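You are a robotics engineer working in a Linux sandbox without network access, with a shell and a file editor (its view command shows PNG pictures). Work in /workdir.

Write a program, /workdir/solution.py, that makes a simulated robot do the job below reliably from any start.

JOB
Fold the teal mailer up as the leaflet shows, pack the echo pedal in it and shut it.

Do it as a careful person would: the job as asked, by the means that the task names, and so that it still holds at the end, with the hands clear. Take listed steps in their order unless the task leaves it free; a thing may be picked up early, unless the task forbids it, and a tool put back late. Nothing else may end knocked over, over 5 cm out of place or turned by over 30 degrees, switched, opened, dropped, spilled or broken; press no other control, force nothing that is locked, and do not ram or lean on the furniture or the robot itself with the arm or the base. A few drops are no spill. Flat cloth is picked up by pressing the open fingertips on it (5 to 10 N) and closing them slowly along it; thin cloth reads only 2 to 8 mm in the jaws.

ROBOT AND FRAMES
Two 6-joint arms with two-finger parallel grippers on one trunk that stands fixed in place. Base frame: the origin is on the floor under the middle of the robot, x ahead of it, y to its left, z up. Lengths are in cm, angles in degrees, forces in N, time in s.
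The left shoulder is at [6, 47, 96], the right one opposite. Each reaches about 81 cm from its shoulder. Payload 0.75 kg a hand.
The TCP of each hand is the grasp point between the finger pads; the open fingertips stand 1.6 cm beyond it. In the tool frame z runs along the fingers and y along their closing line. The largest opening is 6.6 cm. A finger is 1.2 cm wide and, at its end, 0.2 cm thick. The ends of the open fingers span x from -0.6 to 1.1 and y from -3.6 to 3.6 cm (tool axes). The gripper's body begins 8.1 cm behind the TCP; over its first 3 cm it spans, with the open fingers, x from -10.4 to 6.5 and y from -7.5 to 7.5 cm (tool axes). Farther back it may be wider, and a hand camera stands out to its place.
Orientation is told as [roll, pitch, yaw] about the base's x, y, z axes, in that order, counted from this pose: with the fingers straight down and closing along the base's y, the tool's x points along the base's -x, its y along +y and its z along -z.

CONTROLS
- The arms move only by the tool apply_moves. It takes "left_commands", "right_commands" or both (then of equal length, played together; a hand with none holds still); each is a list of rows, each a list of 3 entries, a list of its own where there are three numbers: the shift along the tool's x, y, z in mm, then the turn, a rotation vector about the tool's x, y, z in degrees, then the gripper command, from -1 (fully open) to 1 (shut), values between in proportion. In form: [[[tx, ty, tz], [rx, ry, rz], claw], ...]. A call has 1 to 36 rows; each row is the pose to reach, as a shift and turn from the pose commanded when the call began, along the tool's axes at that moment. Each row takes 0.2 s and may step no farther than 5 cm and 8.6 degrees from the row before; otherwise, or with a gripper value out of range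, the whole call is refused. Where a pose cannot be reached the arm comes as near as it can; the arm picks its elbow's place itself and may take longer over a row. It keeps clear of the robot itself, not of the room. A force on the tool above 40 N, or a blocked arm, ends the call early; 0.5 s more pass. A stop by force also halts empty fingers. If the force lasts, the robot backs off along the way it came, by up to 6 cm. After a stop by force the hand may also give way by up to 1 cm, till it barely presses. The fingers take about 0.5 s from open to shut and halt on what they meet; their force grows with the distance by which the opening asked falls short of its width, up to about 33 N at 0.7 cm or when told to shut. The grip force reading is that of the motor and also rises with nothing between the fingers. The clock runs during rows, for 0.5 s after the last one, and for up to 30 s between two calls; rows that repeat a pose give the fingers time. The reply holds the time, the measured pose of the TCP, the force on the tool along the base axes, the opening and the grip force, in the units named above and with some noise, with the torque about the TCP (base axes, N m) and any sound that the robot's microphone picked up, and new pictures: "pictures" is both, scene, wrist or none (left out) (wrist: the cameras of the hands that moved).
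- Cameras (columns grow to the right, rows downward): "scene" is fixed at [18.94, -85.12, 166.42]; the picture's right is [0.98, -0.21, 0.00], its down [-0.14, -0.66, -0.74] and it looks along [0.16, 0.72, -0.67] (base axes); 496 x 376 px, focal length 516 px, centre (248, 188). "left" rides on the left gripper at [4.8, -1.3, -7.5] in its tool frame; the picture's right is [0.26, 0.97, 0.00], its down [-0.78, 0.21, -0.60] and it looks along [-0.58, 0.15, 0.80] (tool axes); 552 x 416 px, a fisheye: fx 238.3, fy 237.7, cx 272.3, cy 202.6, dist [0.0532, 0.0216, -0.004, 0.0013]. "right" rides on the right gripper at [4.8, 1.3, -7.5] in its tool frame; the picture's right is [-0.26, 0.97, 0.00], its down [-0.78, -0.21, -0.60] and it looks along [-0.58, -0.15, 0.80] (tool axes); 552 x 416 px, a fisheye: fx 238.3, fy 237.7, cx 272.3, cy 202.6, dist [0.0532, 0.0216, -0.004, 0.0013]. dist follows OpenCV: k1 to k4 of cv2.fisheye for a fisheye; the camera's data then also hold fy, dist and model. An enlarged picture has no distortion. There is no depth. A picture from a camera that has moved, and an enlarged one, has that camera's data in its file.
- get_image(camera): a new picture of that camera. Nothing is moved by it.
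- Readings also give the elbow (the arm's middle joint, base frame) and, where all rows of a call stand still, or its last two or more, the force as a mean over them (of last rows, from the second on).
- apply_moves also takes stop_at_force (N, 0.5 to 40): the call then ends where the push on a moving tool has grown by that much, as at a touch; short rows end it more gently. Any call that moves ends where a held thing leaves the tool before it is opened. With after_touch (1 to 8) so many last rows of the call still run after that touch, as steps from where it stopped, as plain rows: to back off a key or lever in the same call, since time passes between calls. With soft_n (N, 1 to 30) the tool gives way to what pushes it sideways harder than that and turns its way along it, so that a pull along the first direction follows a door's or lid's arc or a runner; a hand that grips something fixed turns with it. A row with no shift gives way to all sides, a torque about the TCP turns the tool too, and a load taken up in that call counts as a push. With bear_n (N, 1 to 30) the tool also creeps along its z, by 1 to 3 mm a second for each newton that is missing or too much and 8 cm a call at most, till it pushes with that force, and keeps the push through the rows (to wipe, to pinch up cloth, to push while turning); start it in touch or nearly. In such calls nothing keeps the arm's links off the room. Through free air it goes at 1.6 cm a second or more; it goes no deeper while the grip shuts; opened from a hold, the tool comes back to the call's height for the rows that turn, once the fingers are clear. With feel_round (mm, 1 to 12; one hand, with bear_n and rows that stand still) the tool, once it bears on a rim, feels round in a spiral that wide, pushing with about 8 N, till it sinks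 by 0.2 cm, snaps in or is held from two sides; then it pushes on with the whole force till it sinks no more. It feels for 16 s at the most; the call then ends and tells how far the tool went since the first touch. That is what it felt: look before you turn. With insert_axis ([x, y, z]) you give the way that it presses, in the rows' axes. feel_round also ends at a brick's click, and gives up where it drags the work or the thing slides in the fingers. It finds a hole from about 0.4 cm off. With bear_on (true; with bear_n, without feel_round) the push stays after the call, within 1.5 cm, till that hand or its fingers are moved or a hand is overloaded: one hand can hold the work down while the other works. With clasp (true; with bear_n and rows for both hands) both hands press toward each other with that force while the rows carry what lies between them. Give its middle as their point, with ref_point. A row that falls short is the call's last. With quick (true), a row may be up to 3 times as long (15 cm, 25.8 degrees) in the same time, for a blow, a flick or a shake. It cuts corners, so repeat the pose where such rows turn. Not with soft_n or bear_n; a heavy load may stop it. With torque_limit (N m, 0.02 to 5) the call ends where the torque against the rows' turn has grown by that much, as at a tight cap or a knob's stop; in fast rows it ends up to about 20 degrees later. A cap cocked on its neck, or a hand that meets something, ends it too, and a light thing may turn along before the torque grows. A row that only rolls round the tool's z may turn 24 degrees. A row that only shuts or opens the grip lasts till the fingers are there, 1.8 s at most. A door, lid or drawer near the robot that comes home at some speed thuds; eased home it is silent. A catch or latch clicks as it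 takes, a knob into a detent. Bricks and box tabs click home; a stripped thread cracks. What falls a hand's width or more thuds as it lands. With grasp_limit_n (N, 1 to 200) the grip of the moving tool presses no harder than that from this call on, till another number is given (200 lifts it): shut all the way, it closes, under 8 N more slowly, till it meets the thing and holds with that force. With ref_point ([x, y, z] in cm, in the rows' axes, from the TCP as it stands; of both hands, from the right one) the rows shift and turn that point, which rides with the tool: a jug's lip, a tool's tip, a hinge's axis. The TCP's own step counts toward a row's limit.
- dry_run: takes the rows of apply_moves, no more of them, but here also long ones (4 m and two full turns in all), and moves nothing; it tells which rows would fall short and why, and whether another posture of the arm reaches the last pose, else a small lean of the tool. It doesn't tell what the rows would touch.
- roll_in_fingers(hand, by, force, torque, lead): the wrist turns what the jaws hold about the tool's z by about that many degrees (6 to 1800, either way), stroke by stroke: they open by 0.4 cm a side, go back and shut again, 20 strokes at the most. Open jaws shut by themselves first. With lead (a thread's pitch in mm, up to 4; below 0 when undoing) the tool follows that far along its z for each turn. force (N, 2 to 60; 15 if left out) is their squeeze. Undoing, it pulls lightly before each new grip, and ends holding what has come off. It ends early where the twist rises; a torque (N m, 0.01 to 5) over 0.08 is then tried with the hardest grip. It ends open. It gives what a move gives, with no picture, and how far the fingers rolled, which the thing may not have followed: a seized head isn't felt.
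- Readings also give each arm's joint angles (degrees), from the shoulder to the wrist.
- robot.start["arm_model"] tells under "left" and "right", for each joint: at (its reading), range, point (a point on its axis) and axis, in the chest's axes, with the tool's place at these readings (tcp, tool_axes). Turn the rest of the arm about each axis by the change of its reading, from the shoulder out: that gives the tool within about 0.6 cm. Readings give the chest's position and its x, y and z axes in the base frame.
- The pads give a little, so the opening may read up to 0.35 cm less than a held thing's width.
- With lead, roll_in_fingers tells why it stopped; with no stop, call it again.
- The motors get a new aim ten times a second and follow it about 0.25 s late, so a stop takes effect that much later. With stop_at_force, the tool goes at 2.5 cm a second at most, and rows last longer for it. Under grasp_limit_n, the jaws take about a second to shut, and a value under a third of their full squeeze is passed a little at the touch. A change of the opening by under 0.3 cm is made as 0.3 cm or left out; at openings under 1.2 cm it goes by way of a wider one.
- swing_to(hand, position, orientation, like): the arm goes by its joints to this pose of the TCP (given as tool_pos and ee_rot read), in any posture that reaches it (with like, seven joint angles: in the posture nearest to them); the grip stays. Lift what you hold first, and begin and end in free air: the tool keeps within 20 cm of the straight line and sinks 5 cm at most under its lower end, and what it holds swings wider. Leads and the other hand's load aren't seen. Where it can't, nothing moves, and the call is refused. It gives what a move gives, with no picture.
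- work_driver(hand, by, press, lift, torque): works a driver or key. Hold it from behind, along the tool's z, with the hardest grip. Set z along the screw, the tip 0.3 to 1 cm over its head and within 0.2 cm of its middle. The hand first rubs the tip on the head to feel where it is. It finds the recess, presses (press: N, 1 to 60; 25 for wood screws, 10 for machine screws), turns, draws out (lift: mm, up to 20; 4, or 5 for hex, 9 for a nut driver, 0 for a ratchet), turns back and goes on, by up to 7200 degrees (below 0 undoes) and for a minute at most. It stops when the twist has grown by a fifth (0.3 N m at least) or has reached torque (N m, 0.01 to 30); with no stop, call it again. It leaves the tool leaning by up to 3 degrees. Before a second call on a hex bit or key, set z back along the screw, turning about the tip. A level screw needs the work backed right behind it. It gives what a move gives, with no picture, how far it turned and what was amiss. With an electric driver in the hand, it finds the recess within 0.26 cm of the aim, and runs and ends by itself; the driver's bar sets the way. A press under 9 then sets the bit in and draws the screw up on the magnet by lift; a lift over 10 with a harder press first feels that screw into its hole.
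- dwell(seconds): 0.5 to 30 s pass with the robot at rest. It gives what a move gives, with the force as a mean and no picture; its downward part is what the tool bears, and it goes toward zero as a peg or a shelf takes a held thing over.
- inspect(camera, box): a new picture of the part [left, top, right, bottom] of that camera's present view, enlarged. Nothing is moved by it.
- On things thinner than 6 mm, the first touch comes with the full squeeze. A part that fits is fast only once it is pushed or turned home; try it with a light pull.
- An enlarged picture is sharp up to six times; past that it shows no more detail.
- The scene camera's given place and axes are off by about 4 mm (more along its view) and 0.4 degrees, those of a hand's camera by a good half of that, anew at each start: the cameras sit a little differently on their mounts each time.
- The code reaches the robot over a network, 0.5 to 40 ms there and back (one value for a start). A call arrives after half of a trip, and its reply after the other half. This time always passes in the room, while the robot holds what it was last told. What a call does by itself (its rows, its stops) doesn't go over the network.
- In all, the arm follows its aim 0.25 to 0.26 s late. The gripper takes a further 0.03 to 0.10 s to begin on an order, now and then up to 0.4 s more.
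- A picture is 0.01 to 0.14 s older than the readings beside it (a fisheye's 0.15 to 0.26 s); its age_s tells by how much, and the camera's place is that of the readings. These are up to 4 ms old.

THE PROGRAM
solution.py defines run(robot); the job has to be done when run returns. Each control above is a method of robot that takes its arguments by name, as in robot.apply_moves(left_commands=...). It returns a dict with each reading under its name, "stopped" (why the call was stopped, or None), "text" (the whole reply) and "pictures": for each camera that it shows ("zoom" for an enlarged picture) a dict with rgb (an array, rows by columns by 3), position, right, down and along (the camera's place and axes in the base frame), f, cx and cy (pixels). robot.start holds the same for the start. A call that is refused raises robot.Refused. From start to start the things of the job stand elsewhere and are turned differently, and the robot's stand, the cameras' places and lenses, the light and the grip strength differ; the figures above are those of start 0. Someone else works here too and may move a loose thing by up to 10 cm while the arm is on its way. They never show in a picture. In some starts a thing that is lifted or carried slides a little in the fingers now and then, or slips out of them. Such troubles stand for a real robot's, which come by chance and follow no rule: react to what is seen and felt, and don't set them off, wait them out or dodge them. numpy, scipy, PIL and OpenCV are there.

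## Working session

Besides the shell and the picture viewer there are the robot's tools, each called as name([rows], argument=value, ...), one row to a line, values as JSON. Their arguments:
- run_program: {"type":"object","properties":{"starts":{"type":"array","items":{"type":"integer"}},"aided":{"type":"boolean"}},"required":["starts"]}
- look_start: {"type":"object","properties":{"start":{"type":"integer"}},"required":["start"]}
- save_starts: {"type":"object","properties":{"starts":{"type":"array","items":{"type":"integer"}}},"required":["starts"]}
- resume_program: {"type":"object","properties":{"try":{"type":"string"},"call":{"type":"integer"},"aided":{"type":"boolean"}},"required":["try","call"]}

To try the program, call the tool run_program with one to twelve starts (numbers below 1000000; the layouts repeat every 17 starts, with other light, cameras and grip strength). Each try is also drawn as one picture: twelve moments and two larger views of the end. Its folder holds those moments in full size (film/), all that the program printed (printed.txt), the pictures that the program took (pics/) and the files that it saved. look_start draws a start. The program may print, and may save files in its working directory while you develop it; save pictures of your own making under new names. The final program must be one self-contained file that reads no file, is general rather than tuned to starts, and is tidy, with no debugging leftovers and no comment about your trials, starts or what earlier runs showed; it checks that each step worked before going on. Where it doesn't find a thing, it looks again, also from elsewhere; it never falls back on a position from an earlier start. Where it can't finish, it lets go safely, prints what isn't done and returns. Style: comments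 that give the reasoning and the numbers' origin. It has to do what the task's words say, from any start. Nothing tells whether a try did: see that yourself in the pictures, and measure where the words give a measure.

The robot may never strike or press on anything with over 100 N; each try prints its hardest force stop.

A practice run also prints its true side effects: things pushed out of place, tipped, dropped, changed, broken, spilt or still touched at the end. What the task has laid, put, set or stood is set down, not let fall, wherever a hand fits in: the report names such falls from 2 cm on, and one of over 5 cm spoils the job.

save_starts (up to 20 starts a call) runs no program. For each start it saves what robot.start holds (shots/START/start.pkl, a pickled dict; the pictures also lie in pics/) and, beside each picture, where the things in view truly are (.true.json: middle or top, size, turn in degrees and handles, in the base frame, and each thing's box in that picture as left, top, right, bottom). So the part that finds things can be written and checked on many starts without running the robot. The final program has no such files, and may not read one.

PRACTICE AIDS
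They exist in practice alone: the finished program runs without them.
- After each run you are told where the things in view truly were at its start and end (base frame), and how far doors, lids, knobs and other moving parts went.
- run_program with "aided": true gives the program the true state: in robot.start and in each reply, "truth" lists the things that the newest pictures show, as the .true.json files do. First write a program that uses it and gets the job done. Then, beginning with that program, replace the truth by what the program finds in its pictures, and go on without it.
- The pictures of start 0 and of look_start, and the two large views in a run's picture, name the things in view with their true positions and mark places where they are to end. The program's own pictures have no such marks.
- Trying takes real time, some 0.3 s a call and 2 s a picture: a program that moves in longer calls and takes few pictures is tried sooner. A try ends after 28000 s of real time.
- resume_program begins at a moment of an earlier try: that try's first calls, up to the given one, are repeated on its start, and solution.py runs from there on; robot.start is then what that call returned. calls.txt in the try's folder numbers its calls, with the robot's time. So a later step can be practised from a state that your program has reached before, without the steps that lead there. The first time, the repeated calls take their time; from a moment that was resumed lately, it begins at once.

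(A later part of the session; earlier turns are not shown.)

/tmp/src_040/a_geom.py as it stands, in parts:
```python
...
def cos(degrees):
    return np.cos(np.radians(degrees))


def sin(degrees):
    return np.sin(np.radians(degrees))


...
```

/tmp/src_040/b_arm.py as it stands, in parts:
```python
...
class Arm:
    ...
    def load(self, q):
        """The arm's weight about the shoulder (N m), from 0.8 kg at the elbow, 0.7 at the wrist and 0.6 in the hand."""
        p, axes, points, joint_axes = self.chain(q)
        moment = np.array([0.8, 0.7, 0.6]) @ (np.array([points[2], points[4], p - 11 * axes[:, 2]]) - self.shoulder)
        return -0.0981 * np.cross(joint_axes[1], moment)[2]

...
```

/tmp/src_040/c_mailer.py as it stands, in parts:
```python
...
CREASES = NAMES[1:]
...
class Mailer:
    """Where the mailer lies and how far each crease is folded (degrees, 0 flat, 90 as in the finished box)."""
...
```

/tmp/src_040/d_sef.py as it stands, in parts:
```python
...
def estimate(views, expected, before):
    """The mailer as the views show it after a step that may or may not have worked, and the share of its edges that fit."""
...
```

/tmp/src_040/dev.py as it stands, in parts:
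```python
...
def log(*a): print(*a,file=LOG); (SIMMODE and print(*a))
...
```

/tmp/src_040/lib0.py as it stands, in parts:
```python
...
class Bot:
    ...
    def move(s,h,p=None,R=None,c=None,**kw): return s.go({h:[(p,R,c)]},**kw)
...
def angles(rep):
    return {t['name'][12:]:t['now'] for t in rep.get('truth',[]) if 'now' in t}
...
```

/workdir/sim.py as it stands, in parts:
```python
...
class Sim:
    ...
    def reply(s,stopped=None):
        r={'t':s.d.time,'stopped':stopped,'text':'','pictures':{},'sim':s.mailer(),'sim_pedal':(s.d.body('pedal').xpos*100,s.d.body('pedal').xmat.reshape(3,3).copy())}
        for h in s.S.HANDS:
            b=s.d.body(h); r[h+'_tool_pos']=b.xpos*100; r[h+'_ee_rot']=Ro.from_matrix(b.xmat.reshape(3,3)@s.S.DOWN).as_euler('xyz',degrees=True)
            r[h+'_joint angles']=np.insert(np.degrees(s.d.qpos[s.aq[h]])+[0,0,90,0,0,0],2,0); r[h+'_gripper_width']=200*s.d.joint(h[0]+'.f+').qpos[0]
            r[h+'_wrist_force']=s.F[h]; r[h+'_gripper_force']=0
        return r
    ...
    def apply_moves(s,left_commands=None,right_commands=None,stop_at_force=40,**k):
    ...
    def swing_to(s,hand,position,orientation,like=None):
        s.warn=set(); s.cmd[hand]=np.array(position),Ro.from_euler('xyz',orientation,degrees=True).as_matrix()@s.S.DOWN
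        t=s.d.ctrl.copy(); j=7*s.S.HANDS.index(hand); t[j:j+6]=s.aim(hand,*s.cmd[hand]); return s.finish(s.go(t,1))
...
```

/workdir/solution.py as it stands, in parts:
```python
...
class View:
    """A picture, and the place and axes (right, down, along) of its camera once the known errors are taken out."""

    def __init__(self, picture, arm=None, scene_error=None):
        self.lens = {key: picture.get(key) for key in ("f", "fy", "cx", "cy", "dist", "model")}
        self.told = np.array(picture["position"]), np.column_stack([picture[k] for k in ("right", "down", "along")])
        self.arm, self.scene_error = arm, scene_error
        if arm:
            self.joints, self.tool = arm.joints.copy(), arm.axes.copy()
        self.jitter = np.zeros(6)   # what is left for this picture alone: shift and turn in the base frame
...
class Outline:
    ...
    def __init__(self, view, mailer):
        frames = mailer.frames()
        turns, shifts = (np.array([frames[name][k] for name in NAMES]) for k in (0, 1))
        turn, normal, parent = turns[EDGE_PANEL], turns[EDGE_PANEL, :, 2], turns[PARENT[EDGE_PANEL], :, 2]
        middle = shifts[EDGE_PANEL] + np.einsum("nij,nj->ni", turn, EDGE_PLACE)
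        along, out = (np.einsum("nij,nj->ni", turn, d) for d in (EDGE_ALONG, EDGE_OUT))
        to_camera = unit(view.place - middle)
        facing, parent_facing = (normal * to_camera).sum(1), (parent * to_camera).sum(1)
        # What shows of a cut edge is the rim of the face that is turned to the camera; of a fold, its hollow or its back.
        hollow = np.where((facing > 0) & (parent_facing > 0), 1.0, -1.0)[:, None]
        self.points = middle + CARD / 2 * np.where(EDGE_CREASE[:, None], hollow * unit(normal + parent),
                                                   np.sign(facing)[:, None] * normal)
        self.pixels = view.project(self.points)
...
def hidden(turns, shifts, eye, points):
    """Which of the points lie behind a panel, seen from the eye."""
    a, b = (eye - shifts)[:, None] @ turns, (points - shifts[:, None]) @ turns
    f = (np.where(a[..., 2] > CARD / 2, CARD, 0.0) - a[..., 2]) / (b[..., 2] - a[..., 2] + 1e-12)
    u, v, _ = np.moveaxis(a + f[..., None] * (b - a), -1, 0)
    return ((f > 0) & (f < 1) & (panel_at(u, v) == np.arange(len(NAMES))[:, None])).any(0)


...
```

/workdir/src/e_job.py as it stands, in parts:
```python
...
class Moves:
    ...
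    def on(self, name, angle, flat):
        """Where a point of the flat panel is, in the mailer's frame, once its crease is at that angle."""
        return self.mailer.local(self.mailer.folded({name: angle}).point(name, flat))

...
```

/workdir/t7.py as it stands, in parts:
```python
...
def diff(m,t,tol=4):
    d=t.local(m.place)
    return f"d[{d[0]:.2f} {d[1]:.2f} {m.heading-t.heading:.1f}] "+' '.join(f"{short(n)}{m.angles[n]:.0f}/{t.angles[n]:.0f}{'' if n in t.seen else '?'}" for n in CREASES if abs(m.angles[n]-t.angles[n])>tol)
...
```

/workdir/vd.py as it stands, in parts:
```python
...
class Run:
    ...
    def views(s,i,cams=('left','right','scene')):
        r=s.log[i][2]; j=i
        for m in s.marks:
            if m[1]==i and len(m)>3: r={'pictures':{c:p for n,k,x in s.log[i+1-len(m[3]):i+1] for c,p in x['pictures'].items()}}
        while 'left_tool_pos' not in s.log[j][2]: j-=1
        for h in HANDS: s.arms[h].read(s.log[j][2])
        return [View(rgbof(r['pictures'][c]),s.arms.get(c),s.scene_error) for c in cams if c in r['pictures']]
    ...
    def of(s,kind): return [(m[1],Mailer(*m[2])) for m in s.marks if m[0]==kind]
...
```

```bash
cd /workdir && cat vd.py t7.py t14.py ls.sh ed.py; cat runs/040_start74/notes.txt | head -150
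```

```text
"""vision data set: pictures with calibrated views and truth from aided runs"""
import glob,pickle,sys,json,os,time,numpy as np
from PIL import Image
_cwd=os.getcwd(); os.chdir('/tmp')
exec(''.join(open(f).read() for f in sorted(glob.glob('/workdir/src/[a-z]_*.py')))+open('/workdir/src/dev.py').read())
os.chdir(_cwd)
def loadlog(run):
    if os.path.exists(run+'/log2.pkl'): return pickle.load(open(run+'/log2.pkl','rb'))
    log=pickle.load(open(run+'/log.pkl','rb')); files={}
    for f in sorted(glob.glob(run+'/pics/*.png'),key=lambda s:int(s.split('/')[-1].split('_')[0])): files.setdefault(f.split('_')[-1][:-4],[]).append(f)
    for n,a,rep in log:
        for c,p in (rep.get('pictures') or {}).items():
            fs=files.get(c,[])
            while fs:
                f=fs.pop(0); j=json.load(open(f[:-4]+'.json'))
                if np.allclose(j['position'],p['position'],atol=.011) and abs(j['cx']-p['cx'])<.2 and abs(j.get('age_s',0)-p.get('age_s',0))<1e-3: p['file']=f; break
    pickle.dump(log,open(run+'/log2.pkl','wb')); return log
def rgbof(p): return dict(p,rgb=np.array(Image.open(p['file']).convert('RGB')))
class Run:
    def __init__(s,d):
        s.d=d; s.log=loadlog(d); s.marks=pickle.load(open(d+'/marks.pkl','rb'))
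        s.cks={int(f.split('ck')[-1][:-4]):f for f in glob.glob(d+'/ck*.pkl')}
        s.J,arms,ms,_=pickle.load(open(s.cks[min(s.cks)],'rb'))
        s.arms={h:Arm(h,s.log[0][2]) for h in HANDS}
        for h in HANDS: s.arms[h].offset,s.arms[h].mount=arms[h]['offset'],arms[h]['mount']
        s.scene_error=s.J['scene_error']; s.bias=s.J['bias']; s.dh=s.J['dh']
        if os.path.exists(d+'/recal.pkl') and 't12' not in sys.argv[0]:
            c,s.scene_error,s.bias,s.dh=pickle.load(open(d+'/recal.pkl','rb'))
            for h in HANDS: s.arms[h].offset,s.arms[h].mount=c[h]
    def views(s,i,cams=('left','right','scene')):
        r=s.log[i][2]; j=i
        for m in s.marks:
            if m[1]==i and len(m)>3: r={'pictures':{c:p for n,k,x in s.log[i+1-len(m[3]):i+1] for c,p in x['pictures'].items()}}
        while 'left_tool_pos' not in s.log[j][2]: j-=1
        for h in HANDS: s.arms[h].read(s.log[j][2])
        return [View(rgbof(r['pictures'][c]),s.arms.get(c),s.scene_error) for c in cams if c in r['pictures']]
    def truth(s,i):
        prior=Mailer(*pickle.load(open(s.cks[max(k for k in s.cks if k<=i)],'rb'))[2][1])
        m=true_mailer(s.log[i][2]['truth'],prior); t=Mailer(m.place+s.bias,m.heading+s.dh,m.angles); t.seen=m.seen; t.tilt=m.tilt; return t
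    def of(s,kind): return [(m[1],Mailer(*m[2])) for m in s.marks if m[0]==kind]
def draw(v,m,col=(255,0,0),im=None,scale=1):
    im=cv2.resize((255*(v.rgb/255)**.7).astype(np.uint8),None,fx=scale,fy=scale,interpolation=cv2.INTER_CUBIC) if im is None else im
    o=Outline(v,m)
    for p in o.pixels[o.seen]: cv2.circle(im,tuple(np.round((p+.5)*scale-.5).astype(int).tolist()),1 if scale>1 else 0,col,-1)
    return im
def sheet(ims,c,name='m1.png',scale=1):
    ims=[cv2.resize(i,None,fx=scale,fy=scale,interpolation=cv2.INTER_AREA) for i in ims]; h=max(i.shape[0] for i in ims); w=max(i.shape[1] for i in ims)
    S=np.zeros((h*((len(ims)+c-1)//c),w*c,3),np.uint8)
    for k,i in enumerate(ims): S[h*(k//c):h*(k//c)+i.shape[0],w*(k%c):w*(k%c)+i.shape[1]]=i
    Image.fromarray(S).save(name)
from vd import *
def diff(m,t,tol=4):
    d=t.local(m.place)
    return f"d[{d[0]:.2f} {d[1]:.2f} {m.heading-t.heading:.1f}] "+' '.join(f"{short(n)}{m.angles[n]:.0f}/{t.angles[n]:.0f}{'' if n in t.seen else '?'}" for n in CREASES if abs(m.angles[n]-t.angles[n])>tol)
if __name__=='__main__':
  for st in sys.argv[1:]:
    R=Run(f'runs/039_start{st}'); before=None
    for i,e in R.of('look'):
        t=R.truth(i); V=R.views(i); t0=time.time()
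        m=estimate(V,e,before or e); before=t
        if ']' in diff(m,t,6)[-2:] and np.linalg.norm(m.place-t.place)<.25 and abs(m.heading-t.heading)<.7 and (m.found[:2].sum()/m.sought[:2].sum())>.6: continue
        print(st,i,f'{time.time()-t0:.1f}s {(m.found/m.sought).round(2)}',diff(m,t,6),flush=True)
from vd import *
rng=np.random.default_rng(1); res=[]
for d in sys.argv[1:]:
    R=Run(d); N=[l.split() for l in open(d+'/notes.txt')]; sh=[];last=.85
    for l in N:
        if l[0]=='share': last=float(l[1])
        if l[0]=='confirm': sh.append(last)
    for (i,t),last in zip(R.of('confirm'),sh):
        V=R.views(i); out=[]
        for r in (0,1,2,4,8):
            a=rng.uniform(0,360); p=Mailer(t.place+(r*cos(a),r*sin(a),0),t.heading,t.angles)
            for v in V: v.jitter[:]=0; v.update()
            m,f,s=fit(V,p,freedom(p),(8,5,3)); res.append((r,np.linalg.norm(m.place-p.place),f.sum()/s.sum(),last))
res=np.array(res)
for r in (0,1,2,4,8):
    x=res[res[:,0]==r]; y=x[x[:,1]<.6]; print(r,len(x),'shift<.6:',len(y),'q',np.sort(y[:,2])[[0,-1]] if len(y) else '','rel',np.sort(y[:,2]/y[:,3])[:3] if r==0 else np.sort(y[:,2]/y[:,3])[-5:])
cd /workdir; python3 build.py && python3 s1.py "$@" | sed 's/[lr].f[+-]|base:[0-9]* \?//g' | grep -v '^ *\[[0-9]* t[0-9]*\] *$'
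def sub(f,a,b):
    s=open(f).read(); assert s.count(a)==1,(f,a,s.count(a)); open(f,'w').write(s.replace(a,b))
cal 4669.0 [0.95 0.87 0.94 0.97 0.94 0.88 0.88 0.87 0.87 0.97 0.89 0.93 0.88 1.   0.98]
cal [30.89 0.75 h34.1]  [ 0.4   0.49 -0.5 ] -0.02 (array([ 56.53, -21.54,  73.5 ]), np.float64(86.89141659570782))
== move the mailer to raise the back wall t23
confirm 0.05 0.83
share 0.91
37 look [31.59 4.95 h3.0] flap-1 l.O1 l.be1 r.O1 r.W-1 
== raise the back wall t40
confirm 0.01 0.92
table left 0.3716094395917935
    50 up l.be39 l[0.5 1. 0.2]F[-4 14 9] w6.60
    56 clamped l.be45 w0.21
    61 folded back142 l.be-19 r.O2 r.be-13 w0.36
share 0.94
68 look [31.57 4.80 h0.3] back80 lid2 flap1 l.O1 l.be1 r.W-1 r.be-1 r.wg1 
== move the mailer to raise the front wall t105
confirm 0.05 0.9
share 0.89
81 look [41.69 5.21 h-13.0] back76 lid2 flap2 l.fe1 l.be2 r.be-2 r.wg2 
== raise the front wall t122
confirm 0.07 0.84
table left 0.3574004295027038
    94 up l.fe49 w6.60
  STOP 99 stopped in row 5 (left hand): the force on the tool passed its limit at 40 N (the readings are from after the 
interrupted Stopped('stopped in row 5 (left hand): the force on the tool passed its limit at 40 N (the readings are from after the stop); the commanded pose is now the measured one')
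share 0.88
107 look [41.56 4.68 h-12.7] front-1 back75 lid2 flap2 l.fe18 l.be2 r.I1 r.be-1 r.wg2 
== raise the front wall t157
confirm 0.03 0.84
  STOP 117 stopped in row 5 (left hand): the force on the tool passed its limit at 40 N (the readings are from after the 
interrupted Stopped('stopped in row 5 (left hand): the force on the tool passed its limit at 40 N (the readings are from after the stop); the commanded pose is now the measured one')
share 0.88
125 look [41.47 4.24 h-12.4] front-1 back75 lid1 flap3 l.fe19 l.be2 r.I1 r.be-2 r.wg2 
== raise the front wall t180
confirm 0.06 0.84
    136 clamped l.fe45 w0.21
    141 folded [42.0 3.4 h-13] TILT1 front142 l.fe-21 r.O2 r.fe-12 w0.30
share 0.81
148 look [42.67 4.50 h-7.3] front82 back75 flap3 l.W1 l.fe3 l.be2 l.wg1 r.O-1 r.I2 r.fe-1 r.be-2 r.wg1 
== move the mailer to fold the left front ear t228
confirm 0.03 0.9
share 0.84
161 look [42.13 7.01 h-3.4] front82 back74 lid1 flap3 l.O-1 l.W1 l.fe5 l.be2 l.wg2 r.O-1 r.I1 r.fe-1 r.be-2 r.wg2 
== fold the left front ear t244
confirm 0.04 0.88
    173 left front ear front78 l.fe148 w0.00
share 0.87
181 look [42.14 7.13 h-3.4] front76 back74 lid1 flap4 l.W1 l.fe86 l.be2 l.wg2 r.I1 r.fe-1 r.be-2 r.wg2 
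== fold the right front ear t282
confirm 0.15 0.87
    193 right front ear front79 r.fe149 w0.00
share 0.87
201 look [42.20 7.08 h-3.4] front75 back73 lid1 flap3 l.W1 l.fe86 l.be2 l.wg2 r.I1 r.fe86 r.be-2 r.wg2 
== move the mailer to fold the left back ear t321
confirm 0.04 0.86
share 0.9
214 look [35.76 2.57 h-1.4] front76 back73 lid1 flap2 l.W1 l.fe85 l.be2 l.wg1 r.O-1 r.I1 r.fe86 r.be-2 r.wg2 
== fold the left back ear t337
confirm 0.11 0.86
    226 left back ear back70 l.be153 w0.00
share 0.86
234 look [35.82 2.56 h-1.3] front75 back69 lid1 flap2 l.W1 l.fe85 l.be88 l.wg1 r.I1 r.fe86 r.be-2 r.wg2 
== fold the right back ear t372
confirm 0.08 0.86
    246 right back ear r.be154 w0.00
share 0.87
254 look [35.85 2.44 h-1.4] front75 back69 lid1 flap2 l.O-1 l.W1 l.fe85 l.be88 l.wg1 r.I1 r.fe86 r.be89 r.wg2 
== roll the left side wall t406
confirm 0.05 0.86
    263 under [36.2 2.0 h-2] TILT12 front78 w6.60
    267 raised [35.9 2.0 h-2] front90 l.O78 l.W6 l.I5 l.fe89 w6.60
    272 back TILT3 front92 back92 lid6 flap-0 l.O40 l.W1 l.I1 l.wg9 w0.00
    275 ready front89 back82 lid1 l.fe85 l.wg2 w2.01
    278 over l.O90 l.W81 l.I32 l.fe90 l.be95 w4.65
    281 shut [35.7 2.2 h-1] l.W70 l.I110 l.be90 w0.90
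    283 slid l.W77 l.I103 w0.87
  heard 284 click, click
    287 pressed back84 l.W84 l.I95 l[0. 0. 0.6]F[-3 4 14] w0.00
share 0.82
293 look [36.11 2.66 h-1.0] front89 back83 lid2 flap2 l.O90 l.W90 l.I90 l.fe84 l.be88 l.wg2 r.I1 r.fe86 r.be88 r.wg3 
== roll the right side wall t471
confirm 0.03 0.74
    302 under [36.1 2.5 h-1] TILT1 w6.33
    306 raised r.O77 r.I5 r.fe89 w6.36
    309 ready r.O40 r.I1 r.fe86 w2.01
    312 over r.O90 r.W90 r.I19 r.fe90 w4.41
    315 shut back86 r.W71 r.I109 w0.93
  heard 316 click, click
    317 slid r.W81 r.I100 w0.87
    321 pressed r.W92 r.I88 w0.00
share 0.74
327 look [36.51 2.71 h-1.0] front89 back84 lid2 flap1 l.O90 l.W90 l.I90 l.fe84 l.be88 l.wg1 r.O89 r.W90 r.I90 r.fe85 r.be88 r.wg2 
== pack the pedal t527
grasp 0.94
pedal [ 56.82 -21.14  73.5 ] 85.04730575568668 (array([ 56.45, -21.24,  73.5 ]), np.float64(88.55105435111355))
width 4.38
  pedal 336 [55.9, -22.0, 78.1] -94.0 0
  pedal 337 [33.1, -19.8, 78.4] -4.0 4
    338 carried w4.38
  pedal 339 [33.4, -14.9, 84.0] -4.0 4
  pedal 340 [35.7, 2.0, 82.6] -3.0 3
  pedal 341 [35.6, 2.0, 77.4] -4.0 3
  pedal 342 [35.6, 2.1, 76.6] -3.0 3
    343 down w4.38
share 0.73
349 look [36.50 2.73 h-0.9] front89 back83 lid2 flap1 l.O90 l.W90 l.I91 l.fe83 l.be88 l.wg1 r.O89 r.W90 r.I90 r.fe85 r.be88 r.wg3 packed
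== fold the left wing t560
confirm 0.06 0.68
    360 left wing [36.7 2.3 h-1] flap2 l.wg152 w0.00
share 0.74
367 look [37.14 2.79 h-0.7] front89 back83 lid1 l.O89 l.W90 l.I91 l.fe83 l.be88 l.wg88 r.O89 r.W90 r.I90 r.fe84 r.be88 r.wg2 packed
== move the mailer to fold the right wing t591
confirm 0.11 0.65
  pedal 373 [34.5, 1.4, 76.4] -3.0 0
share 0.74
378 look [35.63 2.02 h-0.4] front89 back84 lid1 flap-2 l.O89 l.W90 l.I91 l.fe83 l.be88 l.wg88 r.O89 r.W89 r.I89 r.fe84 r.be88 packed
== fold the right wing t606
confirm 0.06 0.68
    389 right wing [35.0 2.0 h-1] lid-3 r.wg155 w0.00
share 0.68
396 look [35.48 2.39 h-1.1] front89 back85 lid-1 flap-2 l.O89 l.W90 l.I91 l.fe83 l.be88 l.wg87 r.O89 r.W89 r.I89 r.fe84 r.be88 r.wg89 packed
== fold the tuck flap t638
confirm 0.03 0.66
  pedal 403 [34.9, 1.6, 76.4] -3.0 0
    405 flap [35.6 1.9 h-1] flap100 w0.21
share 0.69
411 look [36.02 2.38 h-0.5] front89 back85 flap56 l.O89 l.W90 l.I91 l.fe82 l.be88 l.wg87 r.O89 r.W88 r.I88 r.fe84 r.be88 r.wg89 ERRl.fe90 packed
== shut the lid t665
confirm 0.14 0.68
shift -0.16108299155720474
    421 lid [35.1 1.9 h-2] back91 lid48 flap80 w5.40
  pedal 422 [34.9, 1.8, 76.4] -3.0 0
    423 tuck [35.6 2.0 h-1] flap121 w4.02
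  STOP 424 stopped in row 8 (left hand): the held thing left the tool; the commanded pose is now the measured one
    426 in lid69 flap117 l[0.3 0. 0.8]F[-4 8 1] w4.02
  pedal 427 [34.1, 1.7, 76.4] -5.0 0
    431 shut [34.6 1.9 h-3] lid91 flap89 w5.94
share 0.7
438 look [35.03 2.34 h-3.5] front88 back92 lid90 flap92 l.O90 l.W90 l.I91 l.fe82 l.be88 l.wg93 r.O89 r.W88 r.I88 r.fe84 r.be88 r.wg85 ERRl.fe90 packed
```

```bash
cd /workdir && cat > t23.py <<'EOF'
from vd import *
rng=np.random.default_rng(2)
for d in sys.argv[1:]:
    R=Run(d); cks=sorted(R.cks); out=[]
    for i,e in R.of('look'):
        k=min(c for c in cks if c>=i); m0=Mailer(*pickle.load(open(R.cks[k],'rb'))[2][0])
        V=R.views(i); r=rng.choice((5,8,10)); a=rng.uniform(0,360)
        p=Mailer(m0.place+(r*cos(a),r*sin(a),0),m0.heading+rng.uniform(-10,10),m0.angles); t0=time.time()
        m,sh=estimate(V,p,p)
        err=np.linalg.norm(m.place-m0.place); da=max(abs(m.angles[n]-m0.angles[n]) for n in CREASES)
        out.append(f"{i}:r{r} ok" if err<.4 and da<10 else f"{i}:r{r} ERR{err:.1f}/{da:.0f}/sh{sh:.2f}")
    print(d,*out,f'{time.time()-t0:.1f}s',flush=True)
EOF
timeout 550 python3 t23.py runs/040_start74 runs/040_start18 runs/040_start131
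```

```text
runs/040_start74 37:r10 ok 68:r5 ok 81:r10 ok 107:r10 ok 125:r5 ok 148:r8 ok 161:r5 ok 181:r8 ok 201:r5 ok 214:r8 ok 234:r10 ok 254:r10 ok 293:r10 ok 327:r5 ok 349:r8 ok 367:r8 ok 378:r8 ok 396:r10 ok 411:r8 ok 438:r8 ok 1.8s
runs/040_start18 37:r8 ok 68:r10 ok 81:r10 ok 112:r10 ok 125:r10 ok 145:r5 ok 165:r10 ok 178:r10 ok 198:r8 ok 218:r8 ok 257:r5 ok 291:r8 ok 313:r5 ok 331:r5 ok 349:r5 ok 364:r5 ok 375:r8 ok 399:r10 ok 2.0s
runs/040_start131 37:r10 ok 68:r8 ok 81:r10 ok 112:r8 ok 125:r8 ok 145:r10 ok 165:r10 ok 178:r5 ok 198:r10 ok 218:r10 ok 257:r10 ok 291:r5 ok 302:r8 ok 324:r10 ok 342:r10 ok 360:r10 ok 375:r8 ok 399:r8 ok 2.0s
```

```bash
cd /workdir && cp -r src /tmp/src_041 && cat > t24.py <<'EOF'
from vd import *
np.set_printoptions(precision=2,suppress=True)
for d in sorted(glob.glob('runs/040_start*'))[:12:2]:
    R=Run(d); i,e=R.of('look')[3]; V=R.views(i); out=[]
    for v in V[1:]:
        tint=v.teal/(v.bright+15); y=(v.rgb[...,:2].min(-1)-v.rgb[...,2])/(v.bright+15)
        q=lambda a: np.percentile(a,(10,50,90)) if len(a) else None
        out+=['card',q(tint[v.card]),'bare',q(tint[v.bare]),'br',q(v.bright[v.bare]).round(),'yel',q(y[v.yellow]),'woody',q(y[v.bare])[2:], '\n']
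    print(d,'\n',*out)
EOF
python3 t24.py; grep -h "^table" runs/040_*/notes.txt | awk '{print $3}' | sort -n | sed -n '1p;$p'; grep -h "^shift" runs/040_*/notes.txt | awk '{printf "%.2f ", $2}'; echo; grep -h "^share" runs/040_*/notes.txt | awk '{print $2}' | sort -n | sed -n '1,5p;$p' | xargs;  grep -h "^confirm" runs/040_*/notes.txt | awk '{print $3}' | sort -n | sed -n '1,5p;$p' | xargs; grep -h "^confirm" runs/040_*/notes.txt | awk '{print $2}' | sort -n | tail -5 | xargs
```

```text
runs/040_start112 
 card [0.46 0.54 0.65] bare [-0.32 -0.18 -0.02] br [124. 187. 232.] yel [0.42 0.64 0.8 ] woody [0.19] 
 card [0.38 0.56 0.65] bare [-0.35 -0.25 -0.06] br [ 94. 153. 213.] yel [0.47 0.7  0.83] woody [0.19] 

runs/040_start149 
 card [0.47 0.55 0.65] bare [-0.33 -0.19 -0.07] br [107. 164. 217.] yel [0.43 0.67 0.81] woody [0.15] 
 card [0.31 0.51 0.59] bare [-0.4  -0.27 -0.09] br [ 86. 154. 207.] yel [0.47 0.69 0.87] woody [0.16] 

runs/040_start177 
 card [0.44 0.53 0.62] bare [-0.39 -0.25 -0.11] br [101. 151. 206.] yel [0.45 0.65 0.78] woody [0.19] 
 card [0.36 0.54 0.62] bare [-0.38 -0.22 -0.05] br [ 79. 128. 190.] yel [0.36 0.37 0.42] woody [0.11] 

runs/040_start203 
 card [0.47 0.55 0.65] bare [-0.4  -0.2  -0.08] br [105. 154. 206.] yel [0.5  0.72 0.85] woody [0.15] 
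 card [0.33 0.54 0.62] bare [-0.6  -0.31 -0.17] br [ 84. 142. 181.] yel [0.38 0.64 0.81] woody [0.14] 

runs/040_start36 
 card [0.45 0.53 0.6 ] bare [-0.33 -0.16 -0.02] br [111. 195. 234.] yel [0.4  0.61 0.87] woody [0.16] 
 card [0.38 0.51 0.6 ] bare [-0.32 -0.21 -0.05] br [ 93. 147. 209.] yel [0.39 0.53 0.75] woody [0.14] 

runs/040_start74 
 card [0.43 0.5  0.59] bare [-0.41 -0.21 -0.01] br [119. 192. 231.] yel [0.41 0.53 0.67] woody [0.2] 
 card [0.42 0.54 0.66] bare [-0.29 -0.17 -0.02] br [ 95. 153. 225.] yel [0.36 0.37 0.38] woody [0.14] 

0.2309447630577779
0.3884593104680363
-0.26 -0.24 -0.16 -0.19 -0.16 -0.20 -0.18 -0.14 -0.26 -0.19 -0.16 -0.12 
0.6 0.61 0.63 0.63 0.63 0.94
0.52 0.58 0.59 0.59 0.6 0.93
0.21 0.22 0.26 0.27 0.3
```

```bash
cd /workdir && cat > src/a_geom.py <<'EOF'
"""Fold the teal mailer up as the leaflet shows, pack the echo pedal in it and shut it.

The leaflet's order: front and back wall up, their four ears in, the side walls up and rolled over the ears till their
tabs sit in the base's slots, the lid's wings and tuck flap bent, the lid shut with all three inside. The pedal goes in
as soon as the tray is locked, before wings and flap stand over it.

The card springs back and two hands can't hold all of it, so each fold is overbent till it rests upright by itself.
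After every step a jointed model of the mailer is fitted to the cameras' pictures, and the next step is picked from
what that shows. So a step that failed is done again, and a thing that someone has moved is found again.

Lengths are in cm, angles in degrees, forces in N and times in s.
"""
import collections
import itertools
import re

import cv2
import numpy as np
from scipy.optimize import least_squares
from scipy.spatial.transform import Rotation

HANDS = ("left", "right")
SIDE = {"left": 1, "right": -1}
OTHER = {"left": "right", "right": "left"}
UP = np.array([0.0, 0.0, 1.0])


class GiveUp(Exception):
    """The job can't be finished; the text says what could not be done."""


class Interrupted(Exception):
    """A step was broken off; the hands have to get clear, and a new look tells how things stand."""


# ----------------------------------------------------------------------------- geometry

def rot(vector):
    """Rotation matrix of a rotation vector in degrees."""
    return cv2.Rodrigues(np.radians(np.array(vector, float)))[0]


def rotvec(matrix):
    return Rotation.from_matrix(matrix).as_rotvec(degrees=True)


def between(a, b, share):
    """The axes that lie that share of the way from axes a to axes b."""
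    return a @ rot(share * rotvec(a.T @ b))


def unit(vector):
    vector = np.array(vector, float)
    return vector / (np.linalg.norm(vector, axis=-1, keepdims=True) + 1e-12)


def cos(degrees):
    return np.cos(np.radians(degrees))


def sin(degrees):
    return np.sin(np.radians(degrees))


def wrap(degrees, period=360.0):
    return (degrees + period / 2) % period - period / 2


def inside(polygon, points):
    """Which of the 2-D points lie in the polygon (even-odd rule)."""
    a, b = polygon, np.roll(polygon, -1, 0)
    x, y = points[:, :1], points[:, 1:2]
    cut = (b[:, 0] - a[:, 0]) * (y - a[:, 1]) / (b[:, 1] - a[:, 1] + 1e-12) + a[:, 0]
    return (((a[:, 1] > y) != (b[:, 1] > y)) & (x < cut)).sum(1) % 2 == 1
EOF
cat > src/b_arm.py <<'EOF'


# ----------------------------------------------------------------------------- arms

# Link sizes and joint ranges as robot.start["arm_model"] gives them; the upper arm is cranked by 6 cm.
UPPER_ARM, FOREARM, WRIST_TO_TCP = np.array([6.0, 0.0, 30.0]), 30.0, 19.96
LOWEST, HIGHEST = np.array([[-175, -104, 2, -175, -105, -175], [175, 70, 178, 175, 126, 175]])
DOWN = np.diag([-1.0, 1.0, -1.0])                        # tool axes at roll = pitch = yaw = 0
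FLANGE = np.array([[0.0, 0, 1], [0, 1, 0], [-1, 0, 0]])  # tool axes in the last link's frame
# From the robot's description: the point midway between the fingertips (tool frame) and the largest opening.
TIP, MAX_OPEN = np.array([0.25, 0.0, 1.6]), 6.6
# A joint stops short of its command by its friction, and it sags. Both are measured in degrees, as the command against
# the reading in free air, coming from either side. At the shoulder both grow with the weight it bears (per N m).
FRICTION, FRICTION_PER_LOAD = np.array([0.14, 0.62, 0.45, 0.25, 0.25, 0.2]), np.array([0, 0.074, 0, 0, 0, 0])
SAG, SAG_PER_LOAD = np.array([0.0, 0.33, 0.18, 0.0, 0.1, 0.0]), np.array([0, 0.14, 0, 0, 0, 0])
# N m per degree, from the force readings against how far the command lies beyond what the tool touches.
STIFFNESS = np.array([2.5, 4.0, 6.5, 1.25, 2.3, 0.3])
NO_PUSH = np.zeros(3)


class Arm:
    """One arm's kinematics. A pose is the fingertips' place and the tool's axes as they truly are, not as they read."""

    def __init__(self, hand, reply):
        self.hand, self.side = hand, SIDE[hand]
        self.shoulder = np.round(np.array(reply["chest position"]) + reply["arm_model"][hand]["point"][1], 1)
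        self.offset = np.zeros(6)   # true joint angle minus its reading; the calibration finds it
        self.mount = np.zeros(6)    # likewise the camera's shift and turn on its mount, in tool axes
        self.read(reply)
        # Rows count from the commanded pose, which no reading tells, so it is kept track of here.
        self.command, self.sure = (self.tcp, self.axes, MAX_OPEN), False
        # The pose, opening and push with which the last path ended.
        self.goal, self.push = self.pose() + (self.width,), NO_PUSH

    def read(self, reply):
        self.tcp = np.array(reply[self.hand + "_tool_pos"], float)
        self.axes = Rotation.from_euler("xyz", reply[self.hand + "_ee_rot"], degrees=True).as_matrix() @ DOWN
        self.joints = np.delete(np.array(reply[self.hand + "_joint angles"], float), 2)   # the third of seven is fixed
        self.width = reply[self.hand + "_gripper_width"]

    def chain(self, q):
        """TCP, tool axes, and each joint's point and axis at the joint angles q."""
        s = self.side
        local = np.array([(0, 0, -s), (0, 1, 0), (0, 1, 0), (-s, 0, 0), (0, 1, 0), (-s, 0, 0)])
        links = {1: UPPER_ARM, 3: (FOREARM, 0, 0), 5: (WRIST_TO_TCP, 0, 0)}
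        p, frame, points, axes = self.shoulder, np.eye(3), [], []
        for j, angle in enumerate(q - (0, 0, 90, 0, 0, 0)):
            points.append(p)
            axes.append(frame @ local[j])
            frame = frame @ rot(angle * local[j])
            p = p + frame @ links.get(j, (0, 0, 0))
        return p, frame @ FLANGE, np.array(points), np.array(axes)

    def jacobian(self, q, point):
        """Shift of a point that rides with the tool, and the tool's turn, per degree of each joint."""
        _, _, points, axes = self.chain(q)
        return np.vstack([np.radians(np.cross(axes, point - points)).T, axes.T])

    def load(self, q):
        """The arm's weight about the shoulder (N m), guessing 0.8 kg at the elbow, 0.7 at the wrist, 0.6 in the hand."""
        p, axes, points, joint_axes = self.chain(q)
        moment = np.array([0.8, 0.7, 0.6]) @ (np.array([points[2], points[4], p - 11 * axes[:, 2]]) - self.shoulder)
        return -0.0981 * np.cross(joint_axes[1], moment)[2]

    def sag(self, q):
        return SAG + SAG_PER_LOAD * self.load(q)

    def solve(self, tip, axes):
        """Joint angles (elbow up) that put the fingertips there, and how far the wrist is short of full stretch."""
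        wrist = tip - axes @ TIP - WRIST_TO_TCP * axes[:, 2] - self.shoulder
        upper, crank = np.linalg.norm(UPPER_ARM), np.degrees(np.arctan2(UPPER_ARM[0], UPPER_ARM[2]))
        slack = upper + FOREARM - np.linalg.norm(wrist)
        d = upper + FOREARM - max(slack, 0.2)
        heading = np.degrees(np.arctan2(wrist[1], wrist[0]))
        rise = np.degrees(np.arctan2(wrist[2], np.hypot(wrist[0], wrist[1])))
        lift = 90 - crank - rise - np.degrees(np.arccos((upper ** 2 + d ** 2 - FOREARM ** 2) / (2 * upper * d)))
        elbow = 180 + crank - np.degrees(np.arccos((upper ** 2 + FOREARM ** 2 - d ** 2) / (2 * upper * FOREARM)))
        forearm = rot((0, 0, heading)) @ rot((0, lift + elbow - 90, 0))
        a, b, c = Rotation.from_matrix(forearm.T @ axes @ FLANGE.T).as_euler("XYX", degrees=True)
        # The rolls are counted so that a pose just beyond their upper end doesn't come out at the lower one.
        rolls = wrap(-self.side * np.array([a, c]) - 15) + 15
        return np.array([-self.side * heading, lift, elbow, rolls[0], b, rolls[1]]), slack

    def spare(self, tip, axes):
        """How far a pose is from full stretch, a straight wrist and the joints' ends, each as a share of the margin
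        that leaves room for leads, pushes and offsets. From 1 on the pose is comfortable."""
        q, slack = self.solve(tip, axes)
        return min(slack / 2.5, (q[4] - 10) / 15, *np.minimum(q - LOWEST, HIGHEST - q) / (10, 8, 5, 30, 10, 20))

    def correction(self, joints):
        """The rigid motion (turn, shift) that takes the tool as read to the tool as it truly is."""
        p, axes = self.chain(joints)[:2]
        true_p, true_axes = self.chain(joints + self.offset)[:2]
        turn = true_axes @ axes.T
        return turn, true_p - turn @ p

    def pose(self):
        turn, shift = self.correction(self.joints)
        return turn @ (self.tcp + self.axes @ TIP) + shift, turn @ self.axes

    def stopped(self, opening):
        """After a stop the robot holds the arm where it is: the command is the reading less most of the sag. That is
        right only to within the joints' friction, till the next swing sets it anew."""
        q = self.solve(self.tcp + self.axes @ TIP, self.axes)[0]
        self.command, self.sure = self.chain(q - 0.8 * self.sag(q))[:2] + (opening,), False
        self.goal, self.push = self.pose() + (opening,), NO_PUSH

    def commands(self, rows, rest):
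        """TCP commands for these rows. Each joint is led by its friction while it moves, and by as much as it gives
        under the push that is asked for (0.573 turns N cm per degree into N m per radian)."""
        q = np.array([self.solve(tip, axes)[0] for tip, axes, _, _ in rows])
        give = np.array([0.573 * self.jacobian(a, row[0])[:3].T @ row[3] / STIFFNESS for a, row in zip(q, rows)])
        load = np.array([[self.load(a)] for a in q[1:]])
        # The way that each joint moves, as a soft sign; a growing push moves it a little, into the card and the pads.
        lead = np.tanh(np.diff(q + 0.15 * give, axis=0) / 0.05) * (FRICTION + FRICTION_PER_LOAD * load)
        aims = q[1:] + give[1:] - self.offset - SAG - SAG_PER_LOAD * load
        # The last lead is kept till the joints have arrived and then dropped, or they would creep on past the goal.
        aims = np.vstack([aims + lead] + [aims[-1] + lead[-1]] * rest + [aims[-1]])
        aims = np.clip(aims, LOWEST + 0.5, HIGHEST - 0.5)
        widths = [row[2] for row in rows[1:]] + [rows[-1][2]] * (rest + 1)
        return [self.chain(aim)[:2] + (width,) for aim, width in zip(aims, widths)]


class Hands:
    """Plays paths on one or both arms. A path's entry is (fingertips' place, tool axes, opening, push)."""

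    def __init__(self, robot):
        self.robot = robot
        self.arms = {hand: Arm(hand, robot.start) for hand in HANDS}
        self.reply, self.clicks = robot.start, 0

    def __getitem__(self, hand):
        return self.arms[hand]

    def take(self, reply):
        self.reply = reply
        self.clicks += (reply.get("heard") or "").count("click")
        for arm in self.arms.values():
            arm.read(reply)

    def swing(self, hand, tip, axes):
        """Go by swing_to, after which the commanded pose is known exactly."""
        arm = self[hand]
        q = arm.solve(tip, axes)[0]
        q = np.clip(q - arm.offset - arm.sag(q), LOWEST + 1, HIGHEST - 1)
        p, told = arm.chain(q)[:2]
        angles = Rotation.from_matrix(told @ DOWN).as_euler("xyz", degrees=True)
        self.take(self.robot.swing_to(hand=hand, position=p.tolist(), orientation=angles.tolist(),
                                      like=np.insert(q, 2, 0).tolist()))
        arm.command, arm.sure = (p, told, arm.command[2]), True
        arm.goal, arm.push = (tip, axes, arm.goal[2]), NO_PUSH

    def play(self, paths, speed=12.0, turn_speed=35.0, rest=1, carrying=False):
        """Play the hands' paths together, in calls of 36 rows at most; rest is the number of rows to settle in."""
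        rows = self.spread(paths, 0.2 * speed, 0.2 * turn_speed)   # a row takes 0.2 s
        queue = {hand: self[hand].commands(rows[hand], rest) for hand in paths}
        goals = {hand: rows[hand][-1] if hand in paths else arm.goal + (arm.push,) for hand, arm in self.arms.items()}
        while any(queue.values()):
            told = {hand: arm.command for hand, arm in self.arms.items()}
            queue = within_limits(told, queue)
            count = len(next(iter(queue.values())))
            done = min(count, 36)
            self.take(self.robot.apply_moves(**{hand + "_commands": [as_row(told[hand], c) for c in commands[:done]]
                                                for hand, commands in queue.items()}))
            if why := self.reply["stopped"]:
                number = re.search(r"row (\d+)", why)
                done = int(number[1]) if number else done
                # A stop resets the command of a hand that held still, too.
                queue = {hand: queue.get(hand, [told[hand]] * count) for hand in HANDS}
                for hand, arm in self.arms.items():
                    arm.stopped(queue[hand][done - 1][2])
                # Card that slides out from between loose fingers also ends a call; that is no reason to break off.
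                if carrying or "left the tool" not in why:
                    raise Interrupted(why)
                done = max(min(done, count - 1), 1)
            else:
                for hand, commands in queue.items():
                    self[hand].command = commands[done - 1]
                    self[hand].sure &= f"{hand} hand out of reach" not in self.reply["text"]
            queue = {hand: commands[done:] for hand, commands in queue.items()}
        for hand, goal in goals.items():
            self[hand].goal, self[hand].push = goal[:3], goal[3]

    def spread(self, paths, step, turn_step):
        """Fill the paths in with rows no farther apart than step and turn_step. The jaws make 2.5 cm in a row's time,
        and a push is let grow by 6 N a row."""
        rows = {hand: [self[hand].goal + (self[hand].push,)] for hand in paths}
        for entries in zip(*paths.values()):
            legs = {hand: (rows[hand][-1], entry) for hand, entry in zip(paths, entries)}
            count = max(max(np.linalg.norm(b[0] - a[0]) / step, np.linalg.norm(rotvec(a[1].T @ b[1])) / turn_step,
                            abs(b[2] - a[2]) / 2.5, np.linalg.norm(b[3] - a[3]) / 6, 1) for a, b in legs.values())
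            count = int(np.ceil(count - 1e-6))
            for hand, (a, b) in legs.items():
                rows[hand] += [(a[0] + f * (b[0] - a[0]), between(a[1], b[1], f), a[2] + f * (b[2] - a[2]),
                                a[3] + f * (b[3] - a[3])) for f in np.arange(1, count + 1) / count]
        return rows


def as_row(origin, command):
    """A command (TCP, axes, opening) in the form that apply_moves takes, counted from the command before the call."""
    (p0, axes0, _), (p, axes, opening) = origin, command
    claw = float(np.clip(1 - 2 * opening / MAX_OPEN, -1, 1))
    return [(10 * axes0.T @ (p - p0)).tolist(), rotvec(axes0.T @ axes).tolist(), claw]


def within_limits(told, queue):
    """Split any row that would step farther than a row may (5 cm, 8.6 degrees)."""
    result, last = {hand: [] for hand in queue}, [told[hand] for hand in queue]
    for row in zip(*queue.values()):
        count = int(np.ceil(max(max(np.linalg.norm(b[0] - a[0]) / 4.9, np.linalg.norm(rotvec(a[1].T @ b[1])) / 8.5, 1)
                                for a, b in zip(last, row))))
        for hand, a, b in zip(queue, last, row):
            result[hand] += [(a[0] + f * (b[0] - a[0]), between(a[1], b[1], f), b[2])
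                             for f in np.arange(1, count + 1) / count]
        last = row
    return result
EOF
cat > src/c_mailer.py <<'EOF'


# ----------------------------------------------------------------------------- the mailer

# All of the blank's sizes are measured on rectified pictures of it. In the mailer's frame u runs from the base's middle
# toward the lid, v to the left, and the height counts from the table.
CARD = 0.3   # its thickness
TOWARD_LID = {"back": 1, "front": -1}
SIDE_WALL = ("outer", "top", "inner")   # the three panels of a rolled wall


class Panel:
    """A stiff piece of the blank: its outline when flat, and the crease by which it hangs on its parent."""

    def __init__(self, parent, outline, pivot, axis):
        self.parent, self.outline = parent, np.array(outline, float)
        self.pivot, self.axis = np.array([*pivot, CARD / 2]), np.array([*axis, 0.0])


def cutting_pattern():
    """The blank's panels by name, each one after its parent."""
    def mirrored(half, axis):
        other = np.array(half, float)[::-1]
        other[:, axis] *= -1
        return np.vstack([half, other])

    front = [(-5.9, 9.55), (-11.38, 9.55), (-11.38, 1.0), (-10.7, 0.7), (-10.4, 0.1)]
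    flap = [(22.88, 8.27), (25.6, 8.27), (26.44, 8.1), (27.15, 7.62), (27.63, 6.9), (27.8, 6.07)]
    panels = {
        "base": Panel(None, mirrored([(-5.9, 9.83), (5.9, 9.83)], 1), (0, 0), (1, 0)),
        "front": Panel("base", mirrored(front, 1), (-5.9, 0), (0, 1)),
        "back": Panel("base", mirrored([(5.9, 9.55), (11.39, 9.55)], 1), (5.9, 0), (0, -1)),
        "lid": Panel("back", mirrored([(11.39, 8.75), (22.9, 8.75)], 1), (11.39, 0), (0, -1)),
        "flap": Panel("lid", mirrored(flap, 1), (22.88, 0), (0, -1))}
    ear = np.array([(6.2, 9.49), (6.2, 14.6), (6.6, 15.0), (9.6, 15.0), (10.98, 12.5), (11.2, 9.49)])
    wing = [(11.7, 8.7), (11.8, 9.45), (12.25, 10.25), (12.95, 11.0), (13.8, 11.66), (15.05, 12.52), (16.45, 13.33),
            (20.6, 13.33), (22.2, 8.7)]
    inner = mirrored([(5.62, 16.02), (5.35, 21.33), (4.2, 21.33), (4.05, 21.6), (2.15, 21.6), (2.0, 21.33)], 0)
    for hand, s in SIDE.items():
        for name, parent, outline, crease in (
                ("outer", "base", mirrored([(6.05, 9.83), (6.05, 15.34)], 0), 9.83),
                ("top", hand + " outer", mirrored([(5.65, 15.34), (5.62, 16.02)], 0), 15.34),
                ("inner", hand + " top", inner, 16.02),
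                ("front ear", "front", ear * (-1, 1), 9.49),
                ("back ear", "back", ear, 9.49),
                ("wing", "lid", wing, 8.7)):
            panels[f"{hand} {name}"] = Panel(parent, np.array(outline) * (1, s), (0, s * crease), (s, 0))
    return panels


PANELS = cutting_pattern()
NAMES = list(PANELS)
CREASES = NAMES[1:]   # a crease goes by the name of the panel that hangs on it


def creases_to_base(name):
    return [] if name == "base" else [name] + creases_to_base(PANELS[name].parent)


def edge_points(step=0.4):
    """Points along the flat blank's cut edges and creases: panel number, place, direction along, direction outward,
    and whether it is the crease on which that panel hangs."""
    found = []
    for k, panel in enumerate(PANELS.values()):
        for a, b in zip(panel.outline, np.roll(panel.outline, -1, 0)):
            t, count = unit(b - a), max(1, round(np.linalg.norm(b - a) / step))
            n = np.array([t[1], -t[0]])
            n = -n if inside(panel.outline, ((a + b) / 2 + 0.02 * n)[None])[0] else n
            points = a + (np.arange(count)[:, None] + 0.5) / count * (b - a)
            touching = {name: inside(other.outline, points + 0.08 * n) for name, other in PANELS.items()}
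            crease = touching.get(panel.parent, np.zeros(count, bool))
            found += [(k, [*points[i], CARD / 2], [*t, 0], [*n, 0], crease[i])
                      for i in np.flatnonzero(crease | ~np.any(list(touching.values()), 0))]
    return map(np.array, zip(*found))


def pattern_map():
    """The flat blank as a raster of panel numbers (-1 beside it and in the four slots), 60 cm square, 20 dots a cm."""
    raster = np.full((1200, 1200), -1, np.int16)
    slot = np.array([(1.95, 8.95), (4.3, 8.95), (4.3, 9.55), (1.95, 9.55)])
    outlines = [(k, panel.outline) for k, panel in enumerate(PANELS.values())]
    for k, outline in outlines + [(-1, slot * signs) for signs in itertools.product((1, -1), repeat=2)]:
        cv2.fillPoly(raster, [np.round(16 * ((outline + 30) * 20 - 0.5)).astype(np.int32)], k, shift=4)
    return raster


def panel_at(u, v):
    return PATTERN[tuple(np.clip((x + 30) * 20, 0, len(PATTERN) - 1).astype(np.intp) for x in (v, u))]


PATTERN = pattern_map()
EDGE_PANEL, EDGE_PLACE, EDGE_ALONG, EDGE_OUT, EDGE_CREASE = edge_points()
PARENT = np.array([NAMES.index(panel.parent or "base") for panel in PANELS.values()])
# MOVED_BY[panel, crease]: whether folding that crease moves that panel.
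MOVED_BY = np.array([[crease in creases_to_base(name) for crease in CREASES] for name in NAMES])


class Mailer:
    """Where the mailer lies, and how far each crease is folded (0 flat, 90 as in the finished box)."""

    def __init__(self, place, heading, angles=None):
        self.place, self.heading = np.array(place, float), float(heading)
        self.angles = dict(angles or dict.fromkeys(CREASES, 0.0))

    def folded(self, angles):
        return Mailer(self.place, self.heading, {**self.angles, **angles})

    def rolled(self, hand):
        """Whether that side wall stands upright with its inner wall turned down, to within 10 degrees a crease."""
        outer, top, inner = (self.angles[f"{hand} {part}"] for part in SIDE_WALL)
        return outer > 80 and top + inner > 160

    def lid_down(self):
        """Whether the lid lies level to within 8 degrees, which it does only with the tuck flap inside to hold it."""
        return self.angles["back"] + self.angles["lid"] > 172

    @property
    def axes(self):
        return rot((0, 0, self.heading))

    def world(self, point):
        return self.place + np.asarray(point, float) @ self.axes.T

    def local(self, point):
        return (np.asarray(point, float) - self.place) @ self.axes

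    def frames(self):
        """For each panel, the turn and shift that take it from the flat pattern to the base frame."""
        frames = {"base": (self.axes, self.place)}
        for name in CREASES:
            panel = PANELS[name]
            turn, shift = frames[panel.parent]
            fold = rot(panel.axis * self.angles[name])
            frames[name] = turn @ fold, shift + turn @ (panel.pivot - fold @ panel.pivot)
        return frames

    def point(self, name, flat):
        """Where a point (u, v, height) of the flat panel now is."""
        turn, shift = self.frames()[name]
        return shift + turn @ np.array(flat, float)
EOF
cat > src/d_see.py <<'EOF'


# ----------------------------------------------------------------------------- seeing the mailer

def sample(image, pixels):
    """The image's values at these pixels; NaN off the picture. remap wants them as a picture, here 512 wide."""
    pixels = np.asarray(pixels, np.float32)
    flat = pixels.reshape(-1, 2)
    flat = np.vstack([flat, np.zeros((-len(flat) % 512 or 512, 2), np.float32)]).reshape(-1, 512, 2)
    values = cv2.remap(image, flat, None, cv2.INTER_LINEAR, borderMode=cv2.BORDER_CONSTANT, borderValue=[np.nan] * 4)
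    return values.reshape(-1, *image.shape[2:])[:pixels.size // 2].reshape(pixels.shape[:-1] + image.shape[2:])


def tint(rgb):
    """Green less red, as a share of the brightness so that the light drops out (the 15 keeps the grain down in the
    dark). It is about 0.5 on the card and below 0 on table, leaflet and pedal; the limits in use lie in between."""
    return (rgb[..., 1] - rgb[..., 0]) / (rgb.mean(-1) + 15)


class View:
    """A picture, and the place and axes (right, down, along) of its camera once the known errors are taken out."""

    def __init__(self, picture, arm=None, scene_error=None):
        self.lens = {key: picture.get(key) for key in ("f", "fy", "cx", "cy", "dist", "model")}
        self.told = np.array(picture["position"]), np.column_stack([picture[k] for k in ("right", "down", "along")])
        self.arm, self.scene_error = arm, scene_error
        if arm:
            self.joints, self.tool = arm.joints.copy(), arm.axes.copy()
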